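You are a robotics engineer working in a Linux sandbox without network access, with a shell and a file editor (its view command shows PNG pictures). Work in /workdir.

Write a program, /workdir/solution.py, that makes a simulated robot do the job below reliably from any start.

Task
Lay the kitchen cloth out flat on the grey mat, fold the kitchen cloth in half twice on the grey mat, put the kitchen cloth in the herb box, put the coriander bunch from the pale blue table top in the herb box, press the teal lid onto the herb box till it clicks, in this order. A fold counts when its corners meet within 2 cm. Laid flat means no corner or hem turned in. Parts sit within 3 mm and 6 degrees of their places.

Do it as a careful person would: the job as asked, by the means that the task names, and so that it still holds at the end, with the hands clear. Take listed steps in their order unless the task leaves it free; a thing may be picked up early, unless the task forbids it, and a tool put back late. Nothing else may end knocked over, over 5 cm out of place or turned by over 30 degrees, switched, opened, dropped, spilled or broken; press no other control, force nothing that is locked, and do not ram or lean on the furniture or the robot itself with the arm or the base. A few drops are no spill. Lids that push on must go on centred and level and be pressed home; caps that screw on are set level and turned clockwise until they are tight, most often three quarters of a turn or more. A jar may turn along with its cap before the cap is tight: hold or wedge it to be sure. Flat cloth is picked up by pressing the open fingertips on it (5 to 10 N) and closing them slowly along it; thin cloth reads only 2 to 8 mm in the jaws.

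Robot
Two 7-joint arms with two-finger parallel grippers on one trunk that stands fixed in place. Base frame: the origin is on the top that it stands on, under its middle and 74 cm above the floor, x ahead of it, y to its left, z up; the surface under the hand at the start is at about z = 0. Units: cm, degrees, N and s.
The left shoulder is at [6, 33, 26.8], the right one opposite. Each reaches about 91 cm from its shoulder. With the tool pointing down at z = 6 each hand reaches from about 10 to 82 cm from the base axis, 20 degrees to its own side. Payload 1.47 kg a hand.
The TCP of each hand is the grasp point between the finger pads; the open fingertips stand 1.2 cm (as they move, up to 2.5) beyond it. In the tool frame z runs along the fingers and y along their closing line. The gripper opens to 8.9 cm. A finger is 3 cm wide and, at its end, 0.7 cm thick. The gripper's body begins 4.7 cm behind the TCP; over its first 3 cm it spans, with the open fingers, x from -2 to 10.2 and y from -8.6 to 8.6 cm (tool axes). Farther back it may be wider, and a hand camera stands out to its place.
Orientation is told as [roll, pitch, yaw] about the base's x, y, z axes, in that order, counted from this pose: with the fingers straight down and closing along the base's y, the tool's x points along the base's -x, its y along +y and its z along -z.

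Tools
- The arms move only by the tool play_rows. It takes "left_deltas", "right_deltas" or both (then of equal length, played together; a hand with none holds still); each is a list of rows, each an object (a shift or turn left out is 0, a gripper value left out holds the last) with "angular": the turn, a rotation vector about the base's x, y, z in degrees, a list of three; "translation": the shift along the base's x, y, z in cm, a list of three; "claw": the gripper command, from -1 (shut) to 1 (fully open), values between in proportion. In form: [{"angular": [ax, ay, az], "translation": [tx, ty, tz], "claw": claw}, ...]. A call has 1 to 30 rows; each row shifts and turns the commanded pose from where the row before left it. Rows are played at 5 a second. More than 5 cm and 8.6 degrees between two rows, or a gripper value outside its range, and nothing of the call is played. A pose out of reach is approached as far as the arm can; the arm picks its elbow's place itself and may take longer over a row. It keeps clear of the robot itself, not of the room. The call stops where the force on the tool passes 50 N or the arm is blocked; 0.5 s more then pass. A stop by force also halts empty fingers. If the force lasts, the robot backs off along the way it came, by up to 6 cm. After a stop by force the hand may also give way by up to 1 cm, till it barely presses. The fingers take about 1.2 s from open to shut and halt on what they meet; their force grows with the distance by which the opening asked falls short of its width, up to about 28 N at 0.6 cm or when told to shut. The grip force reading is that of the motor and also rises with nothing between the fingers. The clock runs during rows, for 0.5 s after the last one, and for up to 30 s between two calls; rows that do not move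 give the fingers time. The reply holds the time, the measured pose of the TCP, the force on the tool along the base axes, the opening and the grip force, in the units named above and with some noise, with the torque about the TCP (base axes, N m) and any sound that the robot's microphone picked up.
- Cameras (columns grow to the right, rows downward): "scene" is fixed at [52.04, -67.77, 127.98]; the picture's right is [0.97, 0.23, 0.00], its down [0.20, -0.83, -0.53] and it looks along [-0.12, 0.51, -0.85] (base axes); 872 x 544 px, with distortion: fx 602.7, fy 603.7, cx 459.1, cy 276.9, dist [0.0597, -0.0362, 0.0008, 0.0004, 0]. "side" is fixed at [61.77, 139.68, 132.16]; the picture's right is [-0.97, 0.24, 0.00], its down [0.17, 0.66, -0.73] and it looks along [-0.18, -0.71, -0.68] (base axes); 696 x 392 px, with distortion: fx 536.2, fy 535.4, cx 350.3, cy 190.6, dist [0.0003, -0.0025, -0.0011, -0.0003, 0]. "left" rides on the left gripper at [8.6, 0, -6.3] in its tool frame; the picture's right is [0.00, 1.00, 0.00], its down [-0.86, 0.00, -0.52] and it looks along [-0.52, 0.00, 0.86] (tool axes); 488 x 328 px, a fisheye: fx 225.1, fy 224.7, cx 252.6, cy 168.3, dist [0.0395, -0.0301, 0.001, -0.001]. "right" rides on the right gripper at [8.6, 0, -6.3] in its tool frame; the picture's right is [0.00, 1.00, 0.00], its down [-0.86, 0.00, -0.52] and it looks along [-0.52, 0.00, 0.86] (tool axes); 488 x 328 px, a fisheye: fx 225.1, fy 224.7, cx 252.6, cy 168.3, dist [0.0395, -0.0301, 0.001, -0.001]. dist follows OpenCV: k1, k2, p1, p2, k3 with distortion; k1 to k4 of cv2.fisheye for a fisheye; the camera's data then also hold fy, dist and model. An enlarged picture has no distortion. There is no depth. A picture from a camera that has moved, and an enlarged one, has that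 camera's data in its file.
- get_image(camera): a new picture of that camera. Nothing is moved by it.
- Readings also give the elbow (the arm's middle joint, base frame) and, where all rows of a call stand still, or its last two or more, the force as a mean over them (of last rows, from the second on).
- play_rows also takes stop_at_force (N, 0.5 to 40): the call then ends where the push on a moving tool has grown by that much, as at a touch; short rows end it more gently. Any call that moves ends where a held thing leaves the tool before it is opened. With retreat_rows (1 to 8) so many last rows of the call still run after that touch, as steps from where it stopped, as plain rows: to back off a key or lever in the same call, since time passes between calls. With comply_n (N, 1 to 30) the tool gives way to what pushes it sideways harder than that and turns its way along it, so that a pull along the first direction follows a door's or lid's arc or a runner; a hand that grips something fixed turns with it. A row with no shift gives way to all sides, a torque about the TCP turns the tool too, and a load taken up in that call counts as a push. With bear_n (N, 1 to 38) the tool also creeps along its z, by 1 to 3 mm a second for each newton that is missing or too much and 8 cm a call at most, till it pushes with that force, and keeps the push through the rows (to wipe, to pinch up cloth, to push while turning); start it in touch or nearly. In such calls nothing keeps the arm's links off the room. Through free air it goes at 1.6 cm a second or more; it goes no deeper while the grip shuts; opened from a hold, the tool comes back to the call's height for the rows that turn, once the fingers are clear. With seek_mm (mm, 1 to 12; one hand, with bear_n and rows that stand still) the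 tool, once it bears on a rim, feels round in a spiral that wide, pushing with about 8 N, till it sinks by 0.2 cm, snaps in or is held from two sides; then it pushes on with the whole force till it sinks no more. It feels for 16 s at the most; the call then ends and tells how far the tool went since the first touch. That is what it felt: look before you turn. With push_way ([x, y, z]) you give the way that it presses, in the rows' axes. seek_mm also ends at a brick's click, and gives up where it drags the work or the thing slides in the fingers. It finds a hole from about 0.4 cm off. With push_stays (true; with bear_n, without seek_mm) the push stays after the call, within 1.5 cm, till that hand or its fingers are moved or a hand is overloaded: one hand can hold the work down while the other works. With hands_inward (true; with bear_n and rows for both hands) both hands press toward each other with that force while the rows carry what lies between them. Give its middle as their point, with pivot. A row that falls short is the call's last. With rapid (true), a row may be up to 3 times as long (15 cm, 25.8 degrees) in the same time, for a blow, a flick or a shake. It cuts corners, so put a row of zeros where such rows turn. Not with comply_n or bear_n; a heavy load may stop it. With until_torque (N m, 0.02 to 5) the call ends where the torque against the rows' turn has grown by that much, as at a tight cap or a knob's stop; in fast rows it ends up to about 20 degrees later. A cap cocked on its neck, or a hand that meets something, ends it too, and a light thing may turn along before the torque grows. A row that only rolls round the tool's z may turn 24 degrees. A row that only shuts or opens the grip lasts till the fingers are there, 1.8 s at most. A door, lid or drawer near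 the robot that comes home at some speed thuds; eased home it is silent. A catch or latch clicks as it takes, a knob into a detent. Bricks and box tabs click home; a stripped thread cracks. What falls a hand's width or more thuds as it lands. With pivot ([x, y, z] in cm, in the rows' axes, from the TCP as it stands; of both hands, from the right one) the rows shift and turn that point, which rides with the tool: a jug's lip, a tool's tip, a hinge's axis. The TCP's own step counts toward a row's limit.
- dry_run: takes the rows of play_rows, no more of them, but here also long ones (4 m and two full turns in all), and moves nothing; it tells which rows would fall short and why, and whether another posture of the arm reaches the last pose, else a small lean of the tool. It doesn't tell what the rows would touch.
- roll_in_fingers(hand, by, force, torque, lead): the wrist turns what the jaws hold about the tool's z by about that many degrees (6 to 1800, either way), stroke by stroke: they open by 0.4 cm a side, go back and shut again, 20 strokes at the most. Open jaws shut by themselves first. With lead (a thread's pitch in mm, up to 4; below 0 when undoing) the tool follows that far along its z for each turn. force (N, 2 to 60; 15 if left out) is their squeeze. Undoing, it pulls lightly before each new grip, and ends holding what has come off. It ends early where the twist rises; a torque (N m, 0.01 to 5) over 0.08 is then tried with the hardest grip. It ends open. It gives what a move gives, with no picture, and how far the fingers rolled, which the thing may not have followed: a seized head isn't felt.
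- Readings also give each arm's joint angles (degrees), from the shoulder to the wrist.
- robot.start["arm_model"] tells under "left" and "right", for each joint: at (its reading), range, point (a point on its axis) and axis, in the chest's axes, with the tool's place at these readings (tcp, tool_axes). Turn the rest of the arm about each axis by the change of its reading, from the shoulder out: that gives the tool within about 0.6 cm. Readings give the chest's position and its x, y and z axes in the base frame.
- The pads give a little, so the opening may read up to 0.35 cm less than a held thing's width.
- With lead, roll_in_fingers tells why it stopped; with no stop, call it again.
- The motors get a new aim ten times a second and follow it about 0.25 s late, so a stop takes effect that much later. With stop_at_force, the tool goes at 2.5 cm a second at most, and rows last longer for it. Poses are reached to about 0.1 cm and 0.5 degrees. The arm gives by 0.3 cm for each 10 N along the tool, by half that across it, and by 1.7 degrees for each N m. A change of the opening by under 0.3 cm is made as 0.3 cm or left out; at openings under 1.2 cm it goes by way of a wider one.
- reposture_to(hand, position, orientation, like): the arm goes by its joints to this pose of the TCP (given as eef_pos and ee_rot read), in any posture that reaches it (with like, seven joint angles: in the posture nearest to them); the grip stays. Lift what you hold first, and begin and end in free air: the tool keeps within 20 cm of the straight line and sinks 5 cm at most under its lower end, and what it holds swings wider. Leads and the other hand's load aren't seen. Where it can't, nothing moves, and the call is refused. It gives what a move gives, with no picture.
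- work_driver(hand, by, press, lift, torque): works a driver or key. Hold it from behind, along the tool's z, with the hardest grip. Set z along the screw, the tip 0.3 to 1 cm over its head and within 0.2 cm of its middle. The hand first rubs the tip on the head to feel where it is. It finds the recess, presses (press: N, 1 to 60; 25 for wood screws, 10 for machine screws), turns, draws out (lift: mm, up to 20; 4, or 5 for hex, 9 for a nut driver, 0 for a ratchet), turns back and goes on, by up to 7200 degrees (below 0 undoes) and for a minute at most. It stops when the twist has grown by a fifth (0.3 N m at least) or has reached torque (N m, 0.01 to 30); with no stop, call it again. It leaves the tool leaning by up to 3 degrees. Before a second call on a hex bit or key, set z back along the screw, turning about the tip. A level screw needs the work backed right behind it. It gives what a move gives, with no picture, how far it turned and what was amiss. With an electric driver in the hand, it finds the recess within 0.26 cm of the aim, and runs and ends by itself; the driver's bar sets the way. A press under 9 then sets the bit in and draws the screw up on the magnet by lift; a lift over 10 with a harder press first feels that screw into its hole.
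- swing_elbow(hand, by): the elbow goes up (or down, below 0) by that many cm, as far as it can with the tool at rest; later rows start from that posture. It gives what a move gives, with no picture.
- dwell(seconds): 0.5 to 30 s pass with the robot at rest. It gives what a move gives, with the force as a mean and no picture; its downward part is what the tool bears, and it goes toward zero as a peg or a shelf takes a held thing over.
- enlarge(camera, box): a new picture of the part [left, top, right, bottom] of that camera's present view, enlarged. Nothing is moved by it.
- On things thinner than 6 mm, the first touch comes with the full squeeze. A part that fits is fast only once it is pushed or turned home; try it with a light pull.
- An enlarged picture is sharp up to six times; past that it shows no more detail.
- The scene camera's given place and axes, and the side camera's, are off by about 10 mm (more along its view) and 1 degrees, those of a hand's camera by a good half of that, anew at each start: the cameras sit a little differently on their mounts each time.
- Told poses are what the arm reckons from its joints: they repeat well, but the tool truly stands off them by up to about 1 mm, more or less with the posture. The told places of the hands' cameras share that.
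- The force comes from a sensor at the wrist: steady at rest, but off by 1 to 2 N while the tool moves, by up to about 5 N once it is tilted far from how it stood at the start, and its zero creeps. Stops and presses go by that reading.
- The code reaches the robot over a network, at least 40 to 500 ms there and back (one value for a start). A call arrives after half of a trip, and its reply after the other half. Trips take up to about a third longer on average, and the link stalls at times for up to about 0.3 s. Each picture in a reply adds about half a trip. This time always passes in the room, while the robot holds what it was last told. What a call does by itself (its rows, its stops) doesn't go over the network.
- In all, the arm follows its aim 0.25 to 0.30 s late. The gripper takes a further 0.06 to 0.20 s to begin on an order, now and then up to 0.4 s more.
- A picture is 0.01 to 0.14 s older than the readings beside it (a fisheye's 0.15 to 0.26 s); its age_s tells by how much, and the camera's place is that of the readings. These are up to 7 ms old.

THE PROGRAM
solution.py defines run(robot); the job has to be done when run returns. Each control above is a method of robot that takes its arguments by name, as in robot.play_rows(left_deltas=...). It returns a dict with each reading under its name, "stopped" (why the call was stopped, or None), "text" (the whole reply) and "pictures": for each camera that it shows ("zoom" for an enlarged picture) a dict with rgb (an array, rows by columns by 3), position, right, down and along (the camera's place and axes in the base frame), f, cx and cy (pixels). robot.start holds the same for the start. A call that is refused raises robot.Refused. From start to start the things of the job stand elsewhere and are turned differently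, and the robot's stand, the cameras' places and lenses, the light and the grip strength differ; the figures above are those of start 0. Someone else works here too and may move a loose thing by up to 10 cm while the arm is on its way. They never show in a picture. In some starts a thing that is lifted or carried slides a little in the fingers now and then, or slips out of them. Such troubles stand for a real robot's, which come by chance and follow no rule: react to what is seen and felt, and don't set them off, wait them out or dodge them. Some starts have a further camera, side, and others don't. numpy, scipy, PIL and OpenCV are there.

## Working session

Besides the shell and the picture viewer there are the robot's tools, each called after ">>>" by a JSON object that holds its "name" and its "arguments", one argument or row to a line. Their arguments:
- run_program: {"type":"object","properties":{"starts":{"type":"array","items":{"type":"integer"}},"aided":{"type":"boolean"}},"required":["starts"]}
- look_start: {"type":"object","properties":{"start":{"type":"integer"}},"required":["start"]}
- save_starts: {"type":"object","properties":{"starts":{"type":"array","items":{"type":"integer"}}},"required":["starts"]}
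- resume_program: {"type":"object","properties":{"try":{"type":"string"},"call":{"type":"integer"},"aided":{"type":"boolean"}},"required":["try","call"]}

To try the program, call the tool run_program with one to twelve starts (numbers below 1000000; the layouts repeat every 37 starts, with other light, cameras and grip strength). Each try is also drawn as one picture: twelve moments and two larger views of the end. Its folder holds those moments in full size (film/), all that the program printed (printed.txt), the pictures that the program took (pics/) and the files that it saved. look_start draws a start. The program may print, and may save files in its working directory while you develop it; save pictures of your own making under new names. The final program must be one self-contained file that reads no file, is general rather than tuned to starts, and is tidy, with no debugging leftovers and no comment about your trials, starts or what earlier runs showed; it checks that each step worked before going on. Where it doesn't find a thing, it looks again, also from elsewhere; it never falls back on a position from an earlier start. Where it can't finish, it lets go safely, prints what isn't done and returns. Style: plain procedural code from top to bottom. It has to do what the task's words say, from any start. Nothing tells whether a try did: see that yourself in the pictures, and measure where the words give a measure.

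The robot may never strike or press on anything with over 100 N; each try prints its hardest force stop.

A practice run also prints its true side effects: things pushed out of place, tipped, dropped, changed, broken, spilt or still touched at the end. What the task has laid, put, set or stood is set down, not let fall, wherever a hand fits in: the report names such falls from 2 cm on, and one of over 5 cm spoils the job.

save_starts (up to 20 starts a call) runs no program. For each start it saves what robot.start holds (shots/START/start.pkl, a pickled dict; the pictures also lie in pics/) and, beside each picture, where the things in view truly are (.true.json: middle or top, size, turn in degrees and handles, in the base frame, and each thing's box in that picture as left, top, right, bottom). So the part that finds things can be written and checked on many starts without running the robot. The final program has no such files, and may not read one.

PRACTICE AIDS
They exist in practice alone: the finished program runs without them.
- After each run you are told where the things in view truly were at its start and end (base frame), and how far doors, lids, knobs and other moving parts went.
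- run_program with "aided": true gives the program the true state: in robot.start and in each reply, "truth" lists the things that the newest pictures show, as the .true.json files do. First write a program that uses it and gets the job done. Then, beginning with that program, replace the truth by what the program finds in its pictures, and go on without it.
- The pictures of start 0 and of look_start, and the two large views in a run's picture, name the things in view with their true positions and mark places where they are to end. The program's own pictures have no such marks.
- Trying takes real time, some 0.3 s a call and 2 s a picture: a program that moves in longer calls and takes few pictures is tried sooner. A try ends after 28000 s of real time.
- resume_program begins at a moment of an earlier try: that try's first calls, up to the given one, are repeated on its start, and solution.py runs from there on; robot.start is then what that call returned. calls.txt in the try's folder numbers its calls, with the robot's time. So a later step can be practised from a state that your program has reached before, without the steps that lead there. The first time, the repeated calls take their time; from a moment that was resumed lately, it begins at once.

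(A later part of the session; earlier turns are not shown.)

```bash
cd /workdir/dev; cat cloth.py
```

```text
import itertools, re
from core import *

CLOTH_SIZE = (32.5, 25.5)
DIAGONAL = 41.4
CHECK = 4.0
PINCH = 6.5
TUCK = 0.95
PATIENCE = 1300
INWARD = {"left": -1.0, "right": 1.0}
FACING = {"left": -270.0, "right": -90.0}


def tidied(mask, radius):
    disc = cv2.getStructuringElement(cv2.MORPH_ELLIPSE, (2 * int(radius) + 1,) * 2)
    return cv2.morphologyEx(cv2.morphologyEx(mask.astype(np.uint8), cv2.MORPH_CLOSE, disc), cv2.MORPH_OPEN, disc) > 0


def cloth_mask(view):
    rgb = cv2.GaussianBlur(view["rgb"], (0, 0), 0.08 / view["step"] + 0.3)
    light, warm, red = tones(rgb)
    plain = view["seen"] & (warm < 0.35) & (light > 4)
    warm, red = warm - np.percentile(warm[plain], 75), red - np.percentile(red[plain], 75)
    checks = (red > 0.62) & view["seen"] & (light > 3.4)
    near = ndimage.distance_transform_edt(~checks) * view["step"] < 3.6
    mask = (warm > 0.33) & (red > 0.08) & near & view["seen"]
    labels, count = ndimage.label(tidied(mask, 0.3 / view["step"]))
    if not count:
        return None
    index = np.arange(1, count + 1)
    mix = np.minimum(ndimage.sum(checks, labels, index), ndimage.sum(red < 0.5, labels, index))
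    if mix.max() * view["step"] ** 2 < 8:
        return None
    return ndimage.binary_fill_holes(labels == index[mix.argmax()])


def outline_of(view, mask):
    """The mask's outline as world points 0.1 cm apart, counter-clockwise."""
    contours, _ = cv2.findContours(mask.astype(np.uint8), cv2.RETR_EXTERNAL, cv2.CHAIN_APPROX_NONE)
    pixels = max(contours, key=len)[:, 0]
    points = ndimage.gaussian_filter1d(view["xy"][pixels[:, 1], pixels[:, 0]], 1.5, axis=0, mode="wrap")
    if cv2.contourArea(points.astype(np.float32), oriented=True) < 0:
        points = points[::-1]
    run = np.r_[0, np.cumsum(np.linalg.norm(np.diff(points, axis=0), axis=1))]
    return np.stack([np.interp(np.arange(0, run[-1], 0.1), run, column) for column in points.T], axis=1)


def cross(a, b):
    return a[..., 0] * b[..., 1] - a[..., 1] * b[..., 0]


def find_tips(view, mask, outline):
    """The outline's convex tips; 'clean' tells how much each looks like one bare corner of the cloth."""
    ahead, behind = np.roll(outline, -25, axis=0) - outline, np.roll(outline, 25, axis=0) - outline
    opening = np.degrees(np.arctan2(cross(ahead, behind), np.sum(ahead * behind, axis=1))) % 360
    peaks = np.flatnonzero((opening < 145) & (opening == ndimage.minimum_filter1d(opening, 35, mode="wrap")))
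    red = ndimage.gaussian_filter(tones(view["rgb"])[2], 0.2 / view["step"])
    slope = np.gradient(red, axis=0) + 1j * np.gradient(red, axis=1)
    inside = ndimage.distance_transform_edt(mask) * view["step"] > 0.55
    tips = []
    for peak in peaks:
        sides, rough = [], 0.0
        for way in (1, -1):
            points = outline[(peak + way * np.arange(6, 42)) % len(outline)]
            _, spread, axes = np.linalg.svd(points - points.mean(axis=0), full_matrices=False)
            sides.append(axes[0] * np.sign(axes[0] @ (points[-1] - points[0])))
            rough = max(rough, spread[1] / 6)
        angle = (heading(sides[1]) - heading(sides[0])) % 360
        inward = towards(heading(sides[0]) + angle / 2)
        patch = slope[inside & (np.linalg.norm(view["xy"] - outline[peak], axis=-1) < 6)]
        grain = np.sum(patch ** 4 / (np.abs(patch) ** 2 + 1e-12)) / (np.sum(np.abs(patch) ** 2) + 1e-9)
        aligned = -np.real(grain * np.exp(-4j * np.radians(heading(inward))))
        clean = np.clip(aligned / 0.6, 0, 1) * np.exp(-((angle - 87) / 28) ** 2 - (rough / 0.25) ** 2)
        tips.append({"at": outline[peak], "inward": inward, "sides": sides, "angle": angle, "clean": clean,
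                     "aligned": aligned, "rough": rough})
    return tips


def check_runs_on(view, tip, size=12.0):
    """How well the check pattern at a tip carries on into the cloth, as it does where no other layer covers it."""
    red = ndimage.gaussian_filter(tones(view["rgb"])[2], 0.15 / view["step"])
    ticks = np.arange(0.6, 0.6 + size, 0.25)
    blocks = round(size / CHECK)
    best = -1.0
    for first, second, scale in itertools.product(range(-12, 13, 3), range(-12, 13, 3), (0.95, 1.0, 1.05)):
        axes = np.array([towards(heading(tip["inward"]) + angle) for angle in (first - 45, second + 45)])
        points = tip["at"] + scale * np.stack(np.meshgrid(ticks, ticks, indexing="ij"), axis=-1) @ axes
        patch = ndimage.map_coordinates(red, np.moveaxis(points - view["xy"][0, 0], -1, 0) / view["step"], order=1)
        wave = np.exp(2j * np.pi * ticks / CHECK)
        waves = np.array([(patch * along).reshape(blocks, -1, blocks, len(ticks) // blocks).mean(axis=(1, 3))
                          for along in (wave[:, None], wave[None])])
        waves = waves / np.maximum(np.abs(waves), 0.06)
        best = max(best, np.real(waves * np.conj(waves[:, :1, :1])).min(axis=0).mean())
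    return best


def read_cloth(view):
    mask = cloth_mask(view)
    if mask is None:
        return None
    outline = outline_of(view, mask)
    centre, size, angle = cv2.minAreaRect(outline.astype(np.float32))
    if size[0] < size[1]:
        size, angle = size[::-1], angle + 90
    whole = not np.any(ndimage.binary_dilation(mask, iterations=3) & ~ndimage.binary_erosion(view["seen"]))
    return {"view": view, "mask": mask, "outline": outline, "tips": find_tips(view, mask, outline), "whole": whole,
            "area": mask.sum() * view["step"] ** 2, "centre": np.array(centre), "size": np.array(size), "angle": angle}


def fit_sides(outline, centre, angle, size):
    """The four straight sides that follow most of an outline, and how far the outline stays from each corner."""
    def misfit(values, stiffness):
        corners = values.reshape(4, 2)
        sides = np.roll(corners, -1, axis=0) - corners
        ways = sides / np.linalg.norm(sides, axis=1, keepdims=True)
        outside = cross(outline[::4, None] - corners, ways).max(axis=1)
        return np.r_[softened(outside, 0.25), stiffness * (sides[0] + sides[2]), 0.1 * stiffness * sides[0] @ ways[1]]

    corners = centre + (np.array([[1, 1], [-1, 1], [-1, -1], [1, -1]]) * size / 2) @ frame_of(angle)
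    for stiffness in (3.0, 0.2):
        corners = optimize.least_squares(misfit, corners.ravel(), args=(stiffness,)).x.reshape(4, 2)
    long, short = corners[[0, 3]].mean(axis=0) - corners[1:3].mean(axis=0), corners[:2].mean(axis=0) - corners[2:].mean(axis=0)
    return {"centre": corners.mean(axis=0), "angle": heading(long), "size": np.linalg.norm([long, short], axis=1),
            "corners": corners, "diagonals": np.linalg.norm(corners[:2] - corners[2:], axis=1),
            "gaps": np.linalg.norm(outline[None] - corners[:, None], axis=2).min(axis=1)}


def cloth_places(pictures):
    """Where wide pictures show the cloth."""
    shapes = [read_cloth(top_view(corrected(picture), now["mat"]["centre"] + [0, 12], 42, 1.0, 0.25)) for picture in pictures]
    return [shape["centre"] for shape in shapes if shape and shape["area"] > 60]


def see_cloth(guess, half=26.0, z=0.6):
    """The cloth's shape as seen from above; the search widens if it is not where it was expected."""
    middle = now["mat"]["centre"]
    elsewhere = [middle + [-8, 32], middle, middle + [8, 30], middle + [-6, -12]]
    for _ in range(7):
        picture = corrected(look("left", guess, half, z))
        shape = read_cloth(top_view(picture, guess, half, z, 0.12))
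        if shape and shape["whole"]:
            return dict(shape, box=fit_sides(shape["outline"], shape["centre"], shape["angle"], shape["size"]))
        places = cloth_places([shoot("left")]) or [elsewhere[0]]
        guess, half, elsewhere = places[0], 27.0, elsewhere[1:] + elsewhere[:1]
    raise Trouble("the cloth is not to be seen")


def ground_at(xy):
    mat = now["mat"]
    return MAT_Z * np.all(np.abs((xy - mat["centre"]) @ frame_of(mat["angle"]).T) < mat["size"] / 2)


def finger_reach(width):
    """How far the fingertips stand beyond the grasp point."""
    return 2.5 - 1.3 * (width / FULL_WIDTH) ** 1.5


def grip_pose(hand, xy, yaw, width, period=180.0, lean=(0, 0)):
    """The pose in which the fingertips, opened this wide, just meet the cloth at this place."""
    pose = aim(hand, xy, 3.0, yaw, lean, period)
    axes = axes_of(pose)
    height = ground_at(xy) + 0.2 + np.abs(axes[2, :2]) @ [1.5, width / 2 + 0.7]
    pose[:3] = np.r_[xy, height] - finger_reach(width) * axes[:, 2]
    return pose


def come_down(poses, width):
    travel({hand: raised(pose, pose[2] + 3.5) for hand, pose in poses.items()}, height=10, width=width)
    move({hand: [pose] for hand, pose in poses.items()}, speed=8)


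def pinch(grips, width, ways=None, shut=0.0):
    """Press the open fingertips on the cloth and close them along it; given a way, the finger on that side stays put."""
    shifts = {hand: ways[hand] * width / 2 if ways else np.zeros(2) for hand in grips}
    come_down({hand: grip - np.r_[shifts[hand], 0, 0, 0, 0] for hand, grip in grips.items()}, width)
    play({hand: [STILL] * 2 for hand in grips}, bear_n=10)
    play({hand: [{"claw": claw_for(step), "translation": [*shift / 6, 0.001]} for step in np.linspace(width, shut, 7)[1:]] + [STILL]
          for hand, shift in shifts.items()}, bear_n=10)
    need_hold(grips)


def spread(ways, widths, pull=0.0):
    """With the shut fingertips pressed on the cloth, draw one out the given way; the other follows by the pull only."""
    steps = {hand: np.linspace(0, widths[hand], 10) for hand in ways}
    play({hand: [STILL] * 2 for hand in ways}, bear_n=8)
    play({hand: [{"claw": claw_for(after), "translation": [*(((after - before) / 2 + pull / 9) * way),
                                                            finger_reach(after) - finger_reach(before)]}
                 for before, after in zip(steps[hand], steps[hand][1:])] + [STILL] for hand, way in ways.items()}, bear_n=10)


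def holds(hand):
    return now["claw"][hand] == -1 and width_of(hand) > 0.015


def need_hold(hands):
    if not all(holds(hand) for hand in hands):
        raise Trouble("the cloth is not in the fingers")


def let_go(hands, width=4.4):
    if width:
        set_jaws(hands, width)
    move({hand: [backed(pose_of(hand), 8)] for hand in hands})


def put_cloth_down():
    """Bring whatever the hands still hold of the cloth down on to the mat, and let go of it."""
    holders = [hand for hand in HANDS if holds(hand)]
    for hand in HANDS:
        if hand not in holders:
            let_go([hand], FULL_WIDTH)
            travel({hand: park_pose(hand)})
    middle = now["mat"]["centre"]
    if any(pose_of(hand)[2] > 6 for hand in holders):
        gap = max(hand_gap(), 26) if len(holders) == 2 else 0
        yaws = {hand: pose_of(hand)[3] for hand in HANDS}
        steps = [pair_poses(middle + [shift, 0], gap, 0, z, yaws) for shift, z in ((-6, 24), (6, 5))]
        move({hand: [step[hand] for step in steps] for hand in holders}, speed=15)
    if holders:
        let_go(holders)


def pair_poses(middle, gap, turn, z, yaws, lean=(0, 0)):
    """Poses of both hands, a gap apart on a line turned so far from the y axis."""
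    half = gap / 2 * towards(90 + turn)
    return {"left": aim("left", middle + half, z, yaws["left"] + turn, lean),
            "right": aim("right", middle - half, z, yaws["right"] + turn, lean)}


def through(steps):
    return {hand: [step[hand] for step in steps] for hand in HANDS}


def pick_up(shape):
    """Pinch the cloth near a tip of its outline with the left hand, and lift it."""
    def grip_at(tip):
        return grip_pose("left", tip["at"] + 3 * tip["inward"], heading(tip["inward"]), 5.0)

    def cost(tip):
        return strain("left", grip_at(tip)) - tip["clean"] - np.linalg.norm(tip["at"] - shape["centre"]) / 12

    grip = grip_at(min(shape["tips"], key=cost))
    pinch({"left": grip}, 5.0)
    top = hang_pose("left")
    move({"left": [aim("left", grip, 18, grip[3]), aim("left", (2 * grip[:2] + top[:2]) / 3, 42, grip[3])]})


def hang_place():
    return np.array([35.0, np.clip(now["mat"]["centre"][1], 6, 30)])


def hang_pose(hand, shift=0.0, z=57.0, twist=0.0):
    pose = aim(hand, hang_place() + [7, -6 * INWARD[hand]], 57, FACING[hand] - INWARD[hand] * twist, (0, 40 * INWARD[hand]))
    return pose + [shift - 7, 0, z - 57, 0, 0, 0]


def side_pose(hand, point, back):
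    """The hand held level with its camera on top, pointing at a point from this far back."""
    way = 105 * INWARD[hand]
    return backed(np.r_[point, way - 180, 88 * towards(way)], back)


def hanging_tips(views, index):
    """The downward tips of the hanging cloth in one view; the other views show what lies behind it."""
    logs = [np.log(cv2.GaussianBlur(view["rgb"], (0, 0), 1.0) + 8) for view in views]
    warm = [log[..., 0] - log[..., 2] for log in logs]
    change = np.min([np.abs(logs[index] - log).max(axis=-1) for log in logs if log is not logs[index]], axis=0)
    view = views[index]
    plain = np.median(np.min(warm, axis=0)[view["seen"]])
    mask = (warm[index] - np.min(warm, axis=0) > 0.22) | (change > 0.15) & (warm[index] > plain + 0.6)
    labels, count = ndimage.label(tidied(mask & view["seen"], 0.15 / view["step"]))
    if not count:
        return []
    mask = ndimage.binary_fill_holes(labels == 1 + np.bincount(labels.ravel())[1:].argmax())
    if mask.sum() * view["step"] ** 2 < 10:
        return []
    hidden = view["xy"][~view["seen"]]
    tips = [tip for tip in find_tips(view, mask, outline_of(view, mask))
            if tip["inward"][1] > 0.2 and np.all(np.linalg.norm(hidden - tip["at"], axis=1) > 0.5)]
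    return sorted(tips, key=lambda tip: tip["at"][1])[:4]


def meeting_point(starts, ends):
    """The point nearest to several rays, and its greatest distance from them."""
    across = np.array([np.eye(3) - np.outer(unit(end - start), unit(end - start)) for start, end in zip(starts, ends)])
    point = np.linalg.solve(across.sum(axis=0), np.einsum("nij,nj->i", across, starts))
    return point, np.linalg.norm(np.einsum("nij,nj->ni", across, point - starts), axis=1).max()


def lowest_tip(pictures, shifts, origin, axes):
    """The lowest tip of the cloth, from pictures with the cloth shifted along x, and the way from it into the cloth."""
    views = [plane_view(picture, [0, 30], 26, 0.12, origin, axes) for picture in pictures]
    offsets = np.outer(shifts, [1.0, 0, 0])
    found = []
    for tips in itertools.product(*(hanging_tips(views, index) for index in range(len(views)))):
        point, miss = meeting_point(pictures[0]["position"] - offsets,
                                    origin + np.array([tip["at"] for tip in tips]) @ axes - offsets)
        if miss < 1.0 and np.linalg.norm((point - origin)[:2]) < 15 and point[2] > 5:
            found.append((point[2] + 6 * miss, point, unit(sum(tip["inward"] for tip in tips)) @ axes))
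    return min(found, key=lambda entry: entry[0])[1:] if found else None


def watch_pose(hand):
    return side_pose(hand, np.r_[hang_place(), 28], 21)


def find_lowest(taker, height, twist):
    """Show the hanging cloth to the other hand's camera, in other ways if need be, till its lowest tip is found."""
    holder, watch = other(taker), watch_pose(taker)
    move({taker: [watch], holder: [hang_pose(holder, -7, height, twist)]}, speed=20, widths={taker: FULL_WIDTH})
    if now["reading"][taker + "_elbow"][2] < 48:
        now["reading"] = now["robot"].swing_elbow(hand=taker, by=30)
    for drop, turn, shifts in ((0, twist, (-7, 0, 7)), (0, (twist + 60) % 70 - 25, (7, 0, -7)), (9, twist, (-7, 0, 7))):
        pictures = []
        for shift in shifts:
            if pictures or drop or turn != twist:
                move({holder: [hang_pose(holder, shift, height - drop, turn)]}, speed=7)
            rest(2.0 if pictures else 3.5)
            pictures.append(corrected(shoot(taker)))
        found = lowest_tip(pictures, shifts, np.r_[hang_place(), 0], np.array([axes_of(watch)[:, 1], [0, 0, 1]]))
        if found:
            return found[0] - hang_pose(holder, 0, height - drop)[:3], found[1], turn
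    raise Trouble("no tip of the hanging cloth is to be seen")


def take_lowest(taker, depth, height, twist):
    """Let the cloth hang from the other hand and take its lowest tip this deep; tells how long it hung."""
    holder = other(taker)
    drop, inward, twist = find_lowest(taker, height, twist)
    top = hang_pose(holder, np.clip(2 - drop[0], -7, 7), min(57, 23 - drop[2]), twist)
    point = top[:3] + drop + depth * inward
    move({holder: [top], taker: [side_pose(taker, point, 14)]}, speed=7)
    rest(1.5)
    move({taker: [side_pose(taker, point, 1)]}, speed=10)
    set_jaws([taker], 0)
    return np.linalg.norm(drop)


def hand_gap():
    return np.linalg.norm(pose_of("left")[:3] - pose_of("right")[:3])


def swing_round(stations, gap):
    """Take both hands through pairs of poses while they keep this gap, so that the cloth between them stays slack."""
    steps, before = [], {hand: pose_of(hand) for hand in HANDS}
    for after in stations:
        for share in np.linspace(0, 1, 7)[1:]:
            step = {hand: before[hand] + share * (after[hand] - before[hand]) for hand in HANDS}
            line = step["left"][:3] - step["right"][:3]
            for hand in HANDS:
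                step[hand][:3] -= INWARD[hand] * (gap * unit(line) - line) / 2
            steps.append(step)
        before = after
    move(through(steps), speed=15)


def hand_over(taker):
    """Swing the hand that took the lowest tip up beside the other one, which then lets the cloth fall straight."""
    holder, gap = other(taker), max(hand_gap() - 3, 21)
    level = {hand: aim(hand, hang_place() - [0, INWARD[hand] * gap / 2], 42, FACING[hand], (0, 40 * INWARD[hand]))
             for hand in HANDS}
    top = hang_pose(taker, -3, 56)
    beside = aim(holder, top[:2] - [0, INWARD[holder] * 0.9 * gap], 56 - 0.43 * gap, FACING[holder], (0, 35 * INWARD[holder]))
    swing_round([level, {taker: top, holder: beside}], gap)
    set_jaws([holder], FULL_WIDTH)
    move({holder: [backed(pose_of(holder), 8)]})


def stretch(middle, gap, z, yaws):
    """Draw the hands apart in small steps until the cloth between them is taut; gives the gap that just spans it."""
    def pull():
        return (force_on("right")[1] - force_on("left")[1]) / 2

    slack = pull()
    for _ in range(10):
        gap += 0.9
        move(through([pair_poses(middle, gap, 0, z, yaws)]), speed=4)
        need_hold(HANDS)
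        if pull() - slack > 0.7:
            return gap - 0.2 - (pull() - slack) / 3
    return gap


def hold_diagonal(holder, passes):
    """Pass the cloth from hand to hand by its lowest tip until the hands hold opposite corners."""
    depth, misses = 1.8, 0
    while misses < 3 and passes < 5:
        taker = other(holder)
        length = take_lowest(taker, depth, 57 if passes else 50, (0, 40, -20)[misses])
        need_hold([holder])
        if not holds(taker) or passes and width_of(taker) > 0.6 and not misses:
            depth, misses = 0.9 if holds(taker) else 2.3, misses + 1
            let_go([taker], FULL_WIDTH)
        elif passes and length > 32.5:
            return
        else:
            hand_over(taker)
            holder, passes, depth, misses = taker, passes + 1, 1.8, 0
    raise Trouble("the cloth does not come to hang from one corner")


def upper_tip(view, middle):
    """The tip of the upper half of a cloth that lies folded on its diagonal; a blunt tip is squared up on either side."""
    shape, tips = read_cloth(view), []
    for tip in shape["tips"] if shape else []:
        ways = [tip["inward"]] if 50 < tip["angle"] < 130 else []
        if tip["angle"] > 105:
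            ways += [towards(heading(side) + turn) for side, turn in zip(tip["sides"], (45, -45))]
        tips += [dict(tip, inward=way) for way in ways if way[0] > 0.7 and abs(tip["at"][1] - middle[1]) < 14]
    tips = [dict(tip, upper=check_runs_on(view, tip)) for tip in tips]
    return max((tip for tip in tips if tip["upper"] > 0.68), key=lambda tip: tip["upper"] + 0.2 * tip["clean"], default=None)


def lay_triangle(free):
    """Trail the cloth, held by its diagonal, on to the mat; one hand lets go and finds the tip of the upper half."""
    middle, gap = now["mat"]["centre"] + [0, 2], hand_gap()
    swing_round([pair_poses(middle - [8, 0], gap - 3, 0, 29, FACING)], gap - 3)
    slope = ((-15, 27), (-9, 22), (2, 10), (8, 5.5), (13, 5))
    move(through([pair_poses(middle + [x, 0], gap + 3.3, 0, z, FACING) for x, z in slope]), speed=15)
    let_go([free])
    travel({free: view_pose(free, middle - [0, 9 * INWARD[free]], 36, -180 + 60 * INWARD[free])}, width=FULL_WIDTH)
    return upper_tip(top_view(corrected(shoot(free, middle + [2, 0], 17)), middle + [2, 0], 19, 0.7, 0.12), middle)


def corner_grips(hand, place, way):
    """The two poses, half a turn apart, for a pinch that ends at this place and closes along this way."""
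    return [grip_pose(hand, place, heading(way) + turn, PINCH, 360) for turn in (90, -90)]


def plan_lay(grips, ways, way):
    """How to hang the cloth from a long edge and trail it over the mat, this way along x; hands with ways are yet to pinch."""
    middle, line = now["mat"]["centre"] + [2, 0], grips["left"][:2] - grips["right"][:2]
    centre, turn = grips["right"][:2] + line / 2, wrap(heading(line) - 90)
    gap = min(np.linalg.norm(line) - 0.5, CLOTH_SIZE[0] - 8)
    start, end = middle + [-0.5 - 20.5 * way, 0], middle + [8.5 * way, 0]
    yaws = {hand: grips[hand][3] - turn * (hand in ways) for hand in HANDS}
    lift = [{hand: aim(hand, centre + share * (start - centre) - INWARD[hand] * gap / 2 * towards(90 + turn * (1 - share)),
                       z, yaws[hand] + (1 - share) * (grips[hand][3] - yaws[hand]), (1 - share) * grips[hand][4:])
             for hand in HANDS} for share, z in ((0.05, 10), (0.3, 18), (0.5, 23), (0.75, 26), (1, 27))]
    paths = through([grips, *lift, pair_poses(end, gap, 0, 3, yaws)])
    cost = abs(turn) / 150 + sum(strain(hand, path[0]) + 0.5 * strain(hand, path[-1]) for hand, path in paths.items())
    jump = max(np.abs(np.diff(path, axis=0)[:, 3]).max() for path in paths.values())
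    if jump > 120 or clearance(*paths.values()) < 0:
        cost = np.inf
    return {"grips": {hand: grips[hand] for hand in ways}, "ways": ways, "lift": lift, "yaws": yaws, "start": start,
            "end": end, "gap": gap, "cost": cost, "turn": turn}


def lay_cloth(plan, flip=False):
    """Pinch up, hang and trail the cloth; with the same face up, the fingers smooth the pinched corners out as they open."""
    start, end, yaws = plan["start"], plan["end"], plan["yaws"]
    way = unit(end - start)
    pinch(plan["grips"], PINCH, plan["ways"])
    move(through(plan["lift"]), speed=15)
    gap = stretch(start, plan["gap"], 27, yaws)
    slope = ((start + 5 * way, 22), (end - 7 * way, 7.5))
    steps = [pair_poses(place, gap, 0, z, yaws) for place, z in slope]
    if flip:
        move(through([*steps, pair_poses(end, gap, 0, 4.5, yaws)]), speed=15)
        return let_go(HANDS, 3.0)
    outward = {hand: -inward @ frame_of(-plan["turn"]) for hand, inward in plan["ways"].items()}
    places = {hand: end - [0, INWARD[hand] * gap / 2] + (hand not in outward) * 2 * way for hand in HANDS}
    steps.append({hand: aim(hand, places[hand], 5.2, yaws[hand]) for hand in HANDS})
    steps.append({hand: grip_pose(hand, places[hand] - 2 * outward.get(hand, np.zeros(2)), yaws[hand], 0, 360) for hand in HANDS})
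    move(through(steps), speed=15)
    spread(outward, dict.fromkeys(outward, PINCH + 1), 1.5)
    let_go(HANDS, PINCH + 1)


def open_out(shape):
    """Get the corners of a long edge of the heap into the hands, by way of its diagonal, and lay it out from them."""
    pick_up(shape)
    holder, passes, free = "left", 0, "left"
    for _ in range(5):
        hold_diagonal(holder, passes)
        tip = lay_triangle(free)
        holder, passes, held = other(free), int(tip is not None), pose_of(other(free))
        if tip and (tip["at"][1] - now["mat"]["centre"][1] - 2) * INWARD[free] < 0:
            short, long = (towards(heading(tip["inward"]) + turn * INWARD[free]) for turn in (-45, 45))
            way = unit(short + 0.15 * long)
            plan = min((plan_lay({holder: held, free: grip}, {free: way}, -1)
                        for grip in corner_grips(free, tip["at"] + 0.3 * short + 1.3 * long + PINCH * way, way)),
                       key=lambda plan: plan["cost"])
            if plan["cost"] < 8:
                return lay_cloth(plan)
        move({holder: [raised(held, 22), aim(holder, (held[:2] + 2 * hang_place()) / 3, 46, held[3])], free: [park_pose(free)]})
        free = holder if tip else free
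    raise Trouble("no corner of the cloth comes to lie bare")


def implied_tips(shape):
    """Tips at the corners that the sides of a nearly open cloth point to, which stand in for corners that are turned in."""
    box = shape["box"]
    if shape["area"] < 0.75 * np.prod(CLOTH_SIZE):
        return []
    outline = np.vstack([np.linspace(a, b, int(10 * np.linalg.norm(b - a)), endpoint=False)
                         for a, b in zip(box["corners"], np.roll(box["corners"], -1, axis=0))])
    tips = find_tips(shape["view"], shape["mask"], outline)
    gaps = [np.linalg.norm(shape["outline"] - tip["at"], axis=1).min() for tip in tips]
    return [dict(tip, clean=0.6 * tip["clean"] * np.exp(-(gap / 3) ** 2)) for tip, gap in zip(tips, gaps)]


def best_edge(shape, flip):
    """The best plan to lay the cloth anew, turned over or not, from the bare corners of a long edge; None if there is none."""
    best, most = None, 0.0
    for tips, way in itertools.product(itertools.permutations(shape["tips"] + implied_tips(shape), 2), (-1, 1)):
        line = tips[0]["at"] - tips[1]["at"]
        clean = min(0.4, *(tip["clean"] for tip in tips))
        slant = max(abs(wrap(heading(tip["inward"]) - heading(line) - way * angle)) for tip, angle in zip(tips, (135, 45)))
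        if abs(np.linalg.norm(line) - CLOTH_SIZE[0] + 1) > 2.5 or slant > 25 or clean < 0.08:
            continue
        ways = {hand: tip["inward"] for hand, tip in zip(HANDS, tips)}
        for grips in itertools.product(*(corner_grips(hand, tip["at"] + 7.8 * ways[hand], ways[hand])
                                         for hand, tip in zip(HANDS, tips))):
            plan = plan_lay(dict(zip(HANDS, grips)), ways, -way if flip else way)
            merit = clean / (1 + plan["cost"] / 2)
            if plan["cost"] < 6 and merit > most:
                best, most = plan, merit
    return best


def lies_open(shape, slack):
    """Whether the cloth lies spread out on the mat, with its long side along y and its size right within the slack."""
    box, mat = shape["box"], now["mat"]
    inside = np.abs((box["corners"] - mat["centre"]) @ frame_of(mat["angle"]).T) < mat["size"] / 2 + 0.7
    return (np.all(np.abs(box["size"] - CLOTH_SIZE) < slack + 0.2) and shape["area"] > np.prod(np.subtract(CLOTH_SIZE, slack))
            and inside.all() and abs(wrap(box["angle"] - 90, 180)) < 15)


def pull_corners(box, first):
    """Smooth two opposite corners outward, and draw the diagonal between them out to its length."""
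    frame, grips, ways, widths = frame_of(box["angle"]), {}, {}, {}
    for hand, index in zip(HANDS, sorted((first, first + 2), key=lambda index: -box["corners"][index, 1])):
        corner = box["corners"][index]
        way = ways[hand] = unit(np.sign((corner - box["centre"]) @ frame.T) @ frame)
        widths[hand] = 6.0 if box["gaps"][index] > 0.45 else 0.0
        lean = aim(hand, corner - (5 - widths[hand] / 2) * way, 3, heading(way) - 90)[4:]
        grips[hand] = grip_pose(hand, corner - 6 * way, heading(way) - 90, 0, lean=lean)
    come_down(grips, 0)
    spread(ways, widths, np.clip(DIAGONAL + 0.2 - box["diagonals"][first], 0, 3.5) / 2)
    let_go(HANDS, None)


def flatten(guess):
    """Work the cloth out until it lies flat and square on the mat; a corner that stays turned under is brought to the top."""
    lays, pulled = 0, []
    while now["reading"]["time_s"] < PATIENCE:
        shape = see_cloth(guess)
        box, guess = shape["box"], now["mat"]["centre"]
        tuck, nearly = box["gaps"].max(), lies_open(shape, 2.5)
        faults = DIAGONAL - box["diagonals"] + np.maximum(box["gaps"][:2], box["gaps"][2:])
        if lies_open(shape, 0.5) and tuck < TUCK and np.ptp(box["diagonals"]) < 1.0 + 0.4 * len(pulled):
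            return shape
        try:
            if nearly and len(pulled) < 4 and tuck < max(TUCK, pulled[-1] - 0.25 if pulled else 3.0):
                pulled.append(tuck)
                pull_corners(box, faults.argmax() if tuck < TUCK else box["gaps"].argmax() % 2)
                continue
            flip = nearly and tuck >= TUCK and (len(pulled) > 0 or lays > 2)
            plan = best_edge(shape, flip) if lays < 7 else None
            lays, pulled = lays + 1 if plan else 0, []
            lay_cloth(plan, flip) if plan else open_out(shape)
        except Trouble:
            put_cloth_down()
    raise Trouble("the cloth does not come to lie flat")
```

```bash
cd /workdir/dev; cat folds.py main.py full.py
```

```text
from cloth import *


def tip_pose(hand, xy, z, yaw, lean=0.0, roll=0.0):
    """The shut fingertips at this place; the hand leans along its closing line and rolls about it."""
    pose = aim(hand, xy, z + 2.5, *yaw_and_lean(Rotation.from_euler("ZXY", [yaw, lean, roll], degrees=True)))
    pose[:3] = np.r_[xy, z] - finger_reach(0) * axes_of(pose)[:, 2]
    return pose


def fold_lengthwise(box):
    """Pinch up both ends of the long middle line and trail the two hanging halves down on to the mat, one on the other."""
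    turn, gap, hang = wrap(box["angle"] - 90, 180), box["size"][0] - 3.2, box["size"][1] / 2 - 2.2
    start = now["mat"]["centre"] * [0, 1] + [17, 0]

    def both(middle, z, turn=0.0, lean=0.0):
        return {hand: tip_pose(hand, middle - INWARD[hand] * (gap - 0.3) / 2 * towards(90 + turn), z, FACING[hand] + turn,
                               -INWARD[hand] * lean) for hand in HANDS}

    pinch({hand: grip_pose(hand, box["centre"] - INWARD[hand] * gap / 2 * towards(90 + turn), FACING[hand] + turn, 4.4, 360)
           for hand in HANDS}, 4.4)
    move(through([both(box["centre"], hang + 5, turn), both(start, hang + 4, 0, 30)]), speed=12)
    rest(1)
    need_hold(HANDS)
    slope = ((1, hang + 1.3, 30), (19, hang - 1.5, 25), (25, 4, 25), (28, 1.3, 35))
    move(through([both(start + [run, 0], z, 0, lean) for run, z, lean in slope]), speed=14)
    let_go(HANDS, 1.5)


def fold_across(box):
    """Pinch up both layers at the middle of the fold and brush the hanging halves along the mat before laying them down."""
    turn = wrap(box["angle"] - 90, 180)
    place = box["centre"] + (box["size"][1] / 2 - 2.2) * towards(turn)
    start = np.minimum(now["mat"]["centre"] + [10, -16], [43.5, np.inf])
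    pinch({"left": grip_pose("left", place, turn - 180, FULL_WIDTH, 360)}, FULL_WIDTH)
    move({"left": [tip_pose("left", place, 20, turn - 180, 0, 25), tip_pose("left", start, 19, -180, 30, 25)]}, speed=10)
    rest(1)
    need_hold(["left"])
    slope = ((1, 16.6, 30), (22, 13.4, 30), (28.5, 4.5, 35), (32, 1.8, 50))
    move({"left": [tip_pose("left", start + [0, run], z, -180, lean, 25) for run, z, lean in slope]}, speed=14)
    let_go(["left"], 2.0)


def need_fold(shape, size):
    """A fold whose corners do not meet shows as an outline that is too wide or too short."""
    if np.any(np.abs(shape["box"]["size"] - size) > (1.2, 0.8)):
        raise Trouble("the corners of a fold do not meet")
from things import *

STEPS = ("lay the cloth flat", "fold the cloth twice", "put the cloth in the box", "put the coriander in the box",
         "press the lid on the box")


def fold_and_stow(guess):
    """Flatten, fold and stow the cloth; after a step that fails its check, begin again from flat. Gives the box."""
    middle = now["mat"]["centre"]
    for _ in range(4):
        now["done"] = 0
        shape = flatten(guess)
        now["done"], guess = 1, middle
        try:
            fold_lengthwise(shape["box"])
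            shape = see_cloth(middle)
            need_fold(shape, (CLOTH_SIZE[0], CLOTH_SIZE[1] / 2))
            fold_across(shape["box"])
            shape = see_cloth(middle + [3, 8], 16)
            need_fold(shape, np.divide(CLOTH_SIZE, 2))
            now["done"] = 2
            box = scout(find_box, middle + [10, -32], "box")
            stow_cloth(shape["box"], box)
            return need_cloth_in(box)
        except Trouble:
            put_cloth_down()
    raise Trouble("the cloth does not come to lie folded in the box")


def run(robot):
    now.update(robot=robot, reading=robot.start, model=robot.start["arm_model"], lenses=robot.start["pictures"],
               camera_error=dict.fromkeys(HANDS, np.zeros(6)), done=0)
    try:
        places = cloth_places(survey())
        box = fold_and_stow(places[0] if places else now["mat"]["centre"] + [-8, 32])
        now["done"] = 3
        box = stow_bunch(box)
        now["done"] = 4
        close_box(box)
        print("Done.")
    except (Trouble, robot.Refused) as trouble:
        print(f"Stopped, as {trouble}. Not done: {'; '.join(STEPS[now['done']:])}.")
    try:
        let_go_safely()
    except (Trouble, robot.Refused) as trouble:
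        print(f"The hands could not be taken clear: {trouble}")
import sys; sys.path.insert(0,'/workdir/dev')
from drive import *
import main,tb
CAP=265
def checked(shape,size):
    n=now['robot'].n
    if size[0]>20: note('STRIP@%d'%n,pairs(),r1(shape['box']['size']),r1(shape['size']))
    else: note('Q@%d'%n,spr(),r1(shape['box']['size']),r1(shape['size']))
    log('CORNERS',r1(oc()-oc().mean(0)))
def stowed(r,*a): note('BOX@%d'%now['robot'].n,spr(),tr()['top_z']); log('CORNERS',r1(oc()-oc().mean(0)))
def run(robot):
    robot=begin(robot); install(); tb.install2(); LOG['cap']=CAP
    main.need_fold=checked
    hook(cloth,'flatten',lambda r,*a:note('FLAT@%d'%now['robot'].n,diag()))
    hook(things,'need_cloth_in',stowed,lambda *a:tag('inbox')); hook(things,'stow_bunch',lambda *a:note('IN'))
    hook(things,'close_box',lambda *a:note('CLOSED'))
    try: main.run(robot)
    except Cap: note('CAP')
    except Exception as e: note('EXC',repr(e)[:90]); log(traceback.format_exc())
    finish()
```

```bash
cd /workdir/dev; cat sight.py things.py
```

```text
from folds import *

BOX_SIZE = (22.6, 17.6)
BOX_Z = 7.0
LID_SIZE = (22.8, 17.8)
LID_Z = 1.1
BUNCH_Z = 1.9


def box_field(rgb):
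    """High on the cream rim of the box and low on what lies around it."""
    light, warm, _ = tones(rgb)
    return (light + 2.5 * np.minimum(warm, 0.8 - warm)) / 0.25


def fit_box(picture, centre, angle):
    """The rectangle of the rim's outer edge near a rough one, and how many points of that edge bear it out."""
    values, size = np.r_[centre, angle, 1.0], np.array(BOX_SIZE)

    def misfit(values):
        return np.r_[softened(side_misfit(points, sides, values[:2], values[2], values[3] * size), 0.1), 5 * (values[3] - 1)]

    for reach in (1.0, 0.6):
        points, sides = edge_points(picture, box_field, values[:2], values[2], values[3] * size, BOX_Z, reach, 0.25)
        values = optimize.least_squares(misfit, values, x_scale="jac").x
    support = np.bincount(sides[np.abs(misfit(values)[:-1]) < 0.12], minlength=4)
    points, normals, _ = side_points(size, 1.5, 0.5)
    rings = [np.c_[values[:2] + (points + out * normals) @ frame_of(values[2]), np.full(len(points), BOX_Z)] for out in (-0.6, 1.2)]
    inner, outer = (tones(sample(picture, ring[None])[0])[1] for ring in rings)
    cream = np.percentile(inner, 15) - np.percentile(outer, 25)
    return {"centre": values[:2], "angle": values[2], "support": support.sum() * (support.min() > 4) * (0.04 < cream < 0.3)}


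def find_box(picture, guess, half):
    """The middle and the turn of the box's rim, or None."""
    view = top_view(picture, guess, half, BOX_Z, 0.4)
    matches = match_rectangle(view, cv2.GaussianBlur(box_field(view["rgb"]), (0, 0), 0.6), BOX_SIZE, 0.5)
    box = max((fit_box(picture, centre, angle) for centre, angle, _ in matches[:5]), key=lambda box: box["support"])
    return box if box["support"] > 80 else None


def find_lid(picture, guess, half):
    """The pose of the lid's plate, which may lie aslant, or None."""
    view = top_view(picture, guess, half + 12, LID_Z, 0.15)
    _, warm, red = tones(cv2.GaussianBlur(view["rgb"], (0, 0), 0.8))
    labels, count = ndimage.label(tidied(view["seen"] & (red < -0.33) & (warm - red < 0.35), 3))
    if not count:
        return None
    mask = ndimage.binary_fill_holes(labels == 1 + np.bincount(labels.ravel())[1:].argmax())
    outline = outline_of(view, mask)[::3]
    centre, size, angle = cv2.minAreaRect(outline.astype(np.float32))
    free = ndimage.distance_transform_edt(np.pad(view["seen"], 1))[1:-1, 1:-1] * view["step"]
    hull = cv2.convexHull(outline.astype(np.float32))
    outer = np.array([cv2.pointPolygonTest(hull, point.tolist(), True) for point in outline]) < 0.25
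    outline = outline[outer & (ndimage.map_coordinates(free, ((outline - view["xy"][0, 0]) / view["step"]).T, order=1) > 0.7)]
    if min(size) < 12 or len(outline) < 150:
        return None
    rays = np.c_[outline, np.full(len(outline), LID_Z)] - picture["position"]

    def misfit(pose, slack):
        axes = axes_of(pose)
        start, ways = (picture["position"] - pose[:3]) @ axes, rays @ axes
        beyond = np.abs(start[:2] - ways[:, :2] * start[2] / ways[:, 2:]) - np.divide(LID_SIZE, 2) + 1.8
        outside = np.linalg.norm(np.maximum(beyond, 0), axis=1) + np.minimum(beyond.max(axis=1), 0) - 1.8
        return np.r_[softened(outside, slack), 0.03 * slack ** 0.5 * pose[4:]]

    pose = np.r_[centre, LID_Z, angle + 90 * (size[0] < size[1]), 0, 0]
    for slack in (2.0, 0.5, 0.15):
        pose = optimize.least_squares(misfit, pose, args=(slack,), x_scale="jac").x
    if np.median(np.abs(misfit(pose, 1.0))) > 0.15 or not -0.5 < pose[2] < 12 or np.linalg.norm(pose[4:]) > 45:
        return None
    return {"centre": pose[:2], "z": pose[2], "angle": pose[3], "lean": pose[4:]}


def find_bunch(picture, guess, half):
    """The coriander's middle and its way from the stalks to the leaves, or None."""
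    view = top_view(picture, guess, half + 6, BUNCH_Z, 0.15)
    _, warm, red = tones(cv2.GaussianBlur(view["rgb"], (0, 0), 1.0))
    green = view["seen"] & (warm - red > 0.4) & (red < -0.05) & (warm > 0.1)
    labels, count = ndimage.label(tidied(green, 3))
    found = []
    for index in range(1, count + 1):
        leaves = view["xy"][labels == index]
        middle = leaves.mean(axis=0)
        if len(leaves) < 400:
            continue
        spread, axes = np.linalg.svd((leaves - middle) / np.sqrt(len(leaves)), full_matrices=False)[1:]
        along, across = np.moveaxis((view["xy"] - middle) @ axes.T, -1, 0)
        stalks = [np.mean((warm - red)[(np.abs(across) < 0.8) & (np.abs(along + 6.5 * sign) < 1.2)]) for sign in (1, -1)]
        way = axes[0] * np.sign(stalks[0] - stalks[1])
        misfit = np.abs(np.log(spread / [2.6, 1.35])).sum()
        if misfit < 0.7:
            found.append({"centre": middle - 3 * way, "angle": heading(way), "misfit": misfit})
    return min(found, key=lambda bunch: bunch["misfit"], default=None)
from sight import *

HOVER = 13.0


def hand_for(xy):
    return "left" if xy[1] > now["mat"]["centre"][1] - 10 else "right"


def reaches(hand, xy):
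    """Whether the hand can work at this place with its fingers straight down."""
    return 28 < np.linalg.norm(xy - shoulder(hand)[:2]) < 68


def scout(finder, guess, name):
    """Look for a thing from high up: first where it is expected, then all round the mat."""
    around = now["mat"]["centre"] + np.array([[10, -32], [15, 35], [-16, -28], [0, 0], [-10, 35], [18, -15]])
    for place in (guess, *around):
        found = finder(corrected(look(hand_for(place), place)), place, 26)
        if found:
            return found
    raise Trouble(f"the {name} is not to be seen")


def close_in(hand, finder, found, hover_for):
    """Hover over a thing with the hand open, and follow it until a picture from there confirms its place."""
    for _ in range(4):
        hover = hover_for(found)
        hover[:3] += 3 * axes_of(hover)[:, 0]
        travel({hand: hover}, height=17, width=FULL_WIDTH)
        before, found = found, finder(corrected(shoot(hand)), found["centre"], 11)
        if not found:
            break
        if np.linalg.norm(found["centre"] - before["centre"]) < 1.2:
            return found
    raise Trouble("a thing is no longer where it was seen")


def easiest(hand, thing, z, lean=(0, 0), near=None):
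    """The easier of the two poses over a thing with the jaws across it; with near, a small turn from that yaw counts too."""
    poses = [aim(hand, thing["centre"], z, thing["angle"] + flip, lean) for flip in (0, 180)]
    return min(poses, key=lambda pose: strain(hand, pose) + (0 if near is None else abs(pose[3] - near) / 400))


def need_grip(hand, least, most):
    if not least < width_of(hand) < most:
        raise Trouble("a thing is not in the fingers")


def lower(hand, z, force=3.0):
    """Go straight down to this height at most, and stop at a touch."""
    move({hand: [raised(pose_of(hand), z)]}, stop_at_force=force)


def let_go_safely():
    """Set down whatever a hand still holds, right where it is, and take the hands up."""
    for hand in HANDS:
        if holds(hand):
            lower(hand, 2.8)
            set_jaws([hand], min(width_of(hand) + 3, FULL_WIDTH))
        pose = pose_of(hand)
        if pose[2] < 17:
            move({hand: [aim(hand, pose, 19, pose[3], pose[4:])]}, speed=12)


def in_box(points, box, margin):
    local = np.abs((points - box["centre"]) @ frame_of(box["angle"]).T)
    return np.all(local < np.divide(BOX_SIZE, 2) - margin)


def stow_cloth(piece, box):
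    """Gather the folded cloth from its last fold and set it down in the box with its corners trailing."""
    inward = -towards(90 + wrap(piece["angle"] - 90, 180))
    place = piece["centre"] + (FULL_WIDTH - 0.6 - piece["size"][0] / 2) * inward
    plans = []
    for hand, turn, flip in itertools.product(HANDS, (90, -90), (0, 180)):
        way = towards(box["angle"] + flip)
        grip = grip_pose(hand, place, heading(inward) + turn, FULL_WIDTH, 360)
        path = [tip_pose(hand, box["centre"] - run * way, z, heading(way) + turn) for run, z in ((-7, 18), (-7, 11), (0, 7), (3, 2.5))]
        plans.append((strain(hand, grip) + strain(hand, path[-1]) + abs(grip[3] - path[0][3]) / 400, hand, grip, path, way))
    _, hand, grip, path, way = min(plans, key=lambda plan: plan[0])
    travel({other(hand): park_pose(other(hand))})
    pinch({hand: grip}, FULL_WIDTH, {hand: inward})
    move({hand: [raised(grip, 20), path[0]]}, speed=14)
    rest(1)
    need_hold([hand])
    move({hand: path[1:]}, speed=8)
    move({hand: [path[-1] - [*(1.2 * way), 1.0, 0, 0, 0]]}, speed=2, widths={hand: 4.2})
    let_go([hand], None)


def need_cloth_in(box):
    """Look whether the cloth lies inside the rim; gives the box."""
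    box = scout(find_box, box["centre"], "box")
    shape = read_cloth(top_view(corrected(shoot(hand_for(box["centre"]))), box["centre"], 20, BOX_Z, 0.15))
    if not shape or not in_box(shape["outline"], box, -0.3):
        raise Trouble("the cloth does not lie in the box")
    return box


def clear_of_box(pose, box):
    """Whether a low hand, its camera and the coriander in it stay off the box."""
    return not any(in_box(pose[:2] + run * axes_of(pose)[:2, 0], box, -3.5) for run in (-7, 0, 10))


def take_bunch(bunch, box):
    """Grip the coriander by its middle with the right hand; the lower finger of a leaning hand stays put meanwhile."""
    def grip_for(bunch):
        grips = [grip_pose("right", bunch["centre"], bunch["angle"] + flip, 5.5, 360) for flip in (0, 180)]
        return min(grips, key=lambda grip: strain("right", grip) - 3 * clear_of_box(grip, box))

    if in_box(bunch["centre"], box, -3):
        grip = grip_for(bunch) + [0, 0, 3, 0, 0, 0]
        travel({"right": backed(grip, 10)}, height=17, width=FULL_WIDTH)
    else:
        grip = grip_for(close_in("right", find_bunch, bunch, lambda bunch: backed(grip_for(bunch), 10)))
    across = axes_of(grip)[:, 1]
    wide = grip + np.r_[across * np.clip(4 * across[2], -1, 1), 0, 0, 0]
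    move({"right": [backed(wide, 6)]}, speed=12, widths={"right": 7.5})
    move({"right": [wide]}, stop_at_force=6)
    move({"right": [pose_of("right") + grip - wide]}, speed=2.5, widths={"right": 5.5})
    set_jaws(["right"], 0)
    need_grip("right", 2.0, 6.0)


def carry_bunch(bunch, box):
    """Lay the coriander along the middle of the box; if it lies too near the arm for a level grip, only draw it out."""
    travel({"left": park_pose("left")})
    take_bunch(bunch, box)
    grip, base = pose_of("right"), shoulder("right")[:2]
    if np.linalg.norm(grip[4:]) > 9 and np.linalg.norm(grip[:2] - base) < 28:
        spots = [np.r_[base + 30 * towards(angle), grip[2] + 0.8, grip[3:]] for angle in range(20, 80, 5)]
        spot = min(spots, key=lambda spot: np.linalg.norm(spot - grip) - 50 * clear_of_box(spot, box))
        move({"right": [raised(grip, spot[2]), spot]}, speed=8)
        lower("right", grip[2], 4.0)
        place = spot[:2]
    else:
        move({"right": [raised(grip, grip[2] + 2)]}, speed=6)
        need_grip("right", 2.0, 6.0)
        travel({"right": easiest("right", box, 11, near=grip[3])}, height=12.5)
        need_grip("right", 2.0, 6.0)
        lower("right", 2.6, 4.0)
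        place = box["centre"]
    let_go(["right"], width_of("right") + 2.0)
    return place


def stow_bunch(box):
    """Put the coriander in the box, and again if a look does not show it inside; gives the box."""
    guess = now["mat"]["centre"] + [-16, -28]
    for _ in range(9):
        bunch = scout(find_bunch, guess, "coriander")
        box = scout(find_box, box["centre"], "box")
        if in_box(bunch["centre"] + np.outer([-7.5, 7.5], towards(bunch["angle"])), box, 0.3):
            return box
        try:
            guess = carry_bunch(bunch, box)
        except Trouble:
            let_go_safely()
            guess = (bunch["centre"] + box["centre"]) / 2
    raise Trouble("the coriander does not come to lie in the box")


def take_lid(hand, lid):
    """Feel for the lid's plate, take the handle just above it and lift; gives the height at which it would stand on the table."""
    def grip_for(lid):
        return easiest(hand, lid, lid["z"], lid["lean"] * (np.linalg.norm(lid["lean"]) > 7))

    grip = grip_for(close_in(hand, find_lid, lid, lambda lid: backed(grip_for(lid), HOVER)))
    move({hand: [backed(grip, 6)]}, speed=12, widths={hand: 5.0})
    move({hand: [backed(grip, 0.5)]}, stop_at_force=3)
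    move({hand: [backed(pose_of(hand), 0.8)]})
    set_jaws([hand], 0)
    need_grip(hand, 1.2, 2.2)
    pose = pose_of(hand)
    move({hand: [raised(pose, pose[2] + 2 + 0.2 * np.linalg.norm(pose[4:]))]}, speed=8)


def lid_spot(box):
    """A place on the mat, clear of the box, that both hands reach."""
    middle = now["mat"]["centre"]
    spots = middle + np.array(list(itertools.product((0, -3, 3), (0, -3, 3, -6, 6))))
    return max(spots, key=lambda spot: sum(reaches(hand, spot) for hand in HANDS) + min(np.linalg.norm(spot - box["centre"]), 31) / 4)


def bring_lid(hand, spot, yaw):
    """Carry the lid to a spot, turning and levelling it only once it is under way."""
    pose = pose_of(hand)
    move({hand: [aim(hand, pose[:2] + 0.5 * (spot - pose[:2]), pose[2], pose[3]), aim(hand, spot, pose[2], yaw)]}, speed=16)
    need_grip(hand, 1.2, 2.2)


def set_lid_down(hand, spot):
    bring_lid(hand, spot, easiest(hand, {"centre": spot, "angle": pose_of(hand)[3]}, 5, near=pose_of(hand)[3])[3])
    move({hand: [raised(pose_of(hand), 6.5)]}, speed=10)
    lower(hand, 3.0)
    let_go([hand], 5.0)


def press_lid(hand, box):
    """Set the held lid on the box and press it, harder and harder, until it clicks; if it does not, lift it off again."""
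    top = easiest(hand, box, BOX_Z + 7, near=pose_of(hand)[3])
    if np.linalg.norm(pose_of(hand)[:2] - box["centre"]) > 45:
        bring_lid(hand, lid_spot(box), top[3])
    move({hand: [raised(pose_of(hand), top[2]), top]}, speed=14)
    need_grip(hand, 1.2, 2.2)
    move({hand: [raised(top, top[2] - 1.5)]}, speed=6)
    lower(hand, BOX_Z + 2)
    for force in (14, 25, 34):
        need_grip(hand, 1.2, 2.2)
        play({hand: [STILL] * 8}, bear_n=force)
        if re.search(r"heard:.*(snap|click)", now["reading"]["text"]):
            let_go([hand], 5.0)
            return True
    move({hand: [top]}, speed=8)
    return False


def close_box(box):
    """Press the lid on the box; a lid that no one hand can bring there, or that does not click, goes by way of the mat."""
    guess = now["mat"]["centre"] + [15, 35]
    for _ in range(9):
        lid = scout(find_lid, guess, "lid")
        guess = lid["centre"]
        hand = max(HANDS, key=lambda hand: 2 * reaches(hand, lid["centre"]) + reaches(hand, box["centre"])
                   + 0.5 * (hand == hand_for(lid["centre"])))
        closer = hand == "right" or reaches(hand, box["centre"])
        ready = closer and reaches(hand, lid["centre"]) and lid["z"] < 2.5
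        try:
            if ready:
                box = scout(find_box, box["centre"], "box")
            travel({other(hand): park_pose(other(hand), box["centre"])})
            if ready:
                box = close_in(hand, lambda *view: find_box(*view) or box, box, lambda box: easiest(hand, box, BOX_Z + HOVER))
            take_lid(hand, lid)
            guess = lid_spot(box)
            if ready and press_lid(hand, box):
                return box
            set_lid_down(hand, guess)
        except Trouble:
            let_go_safely()
    raise Trouble("the lid does not click on the box")
```

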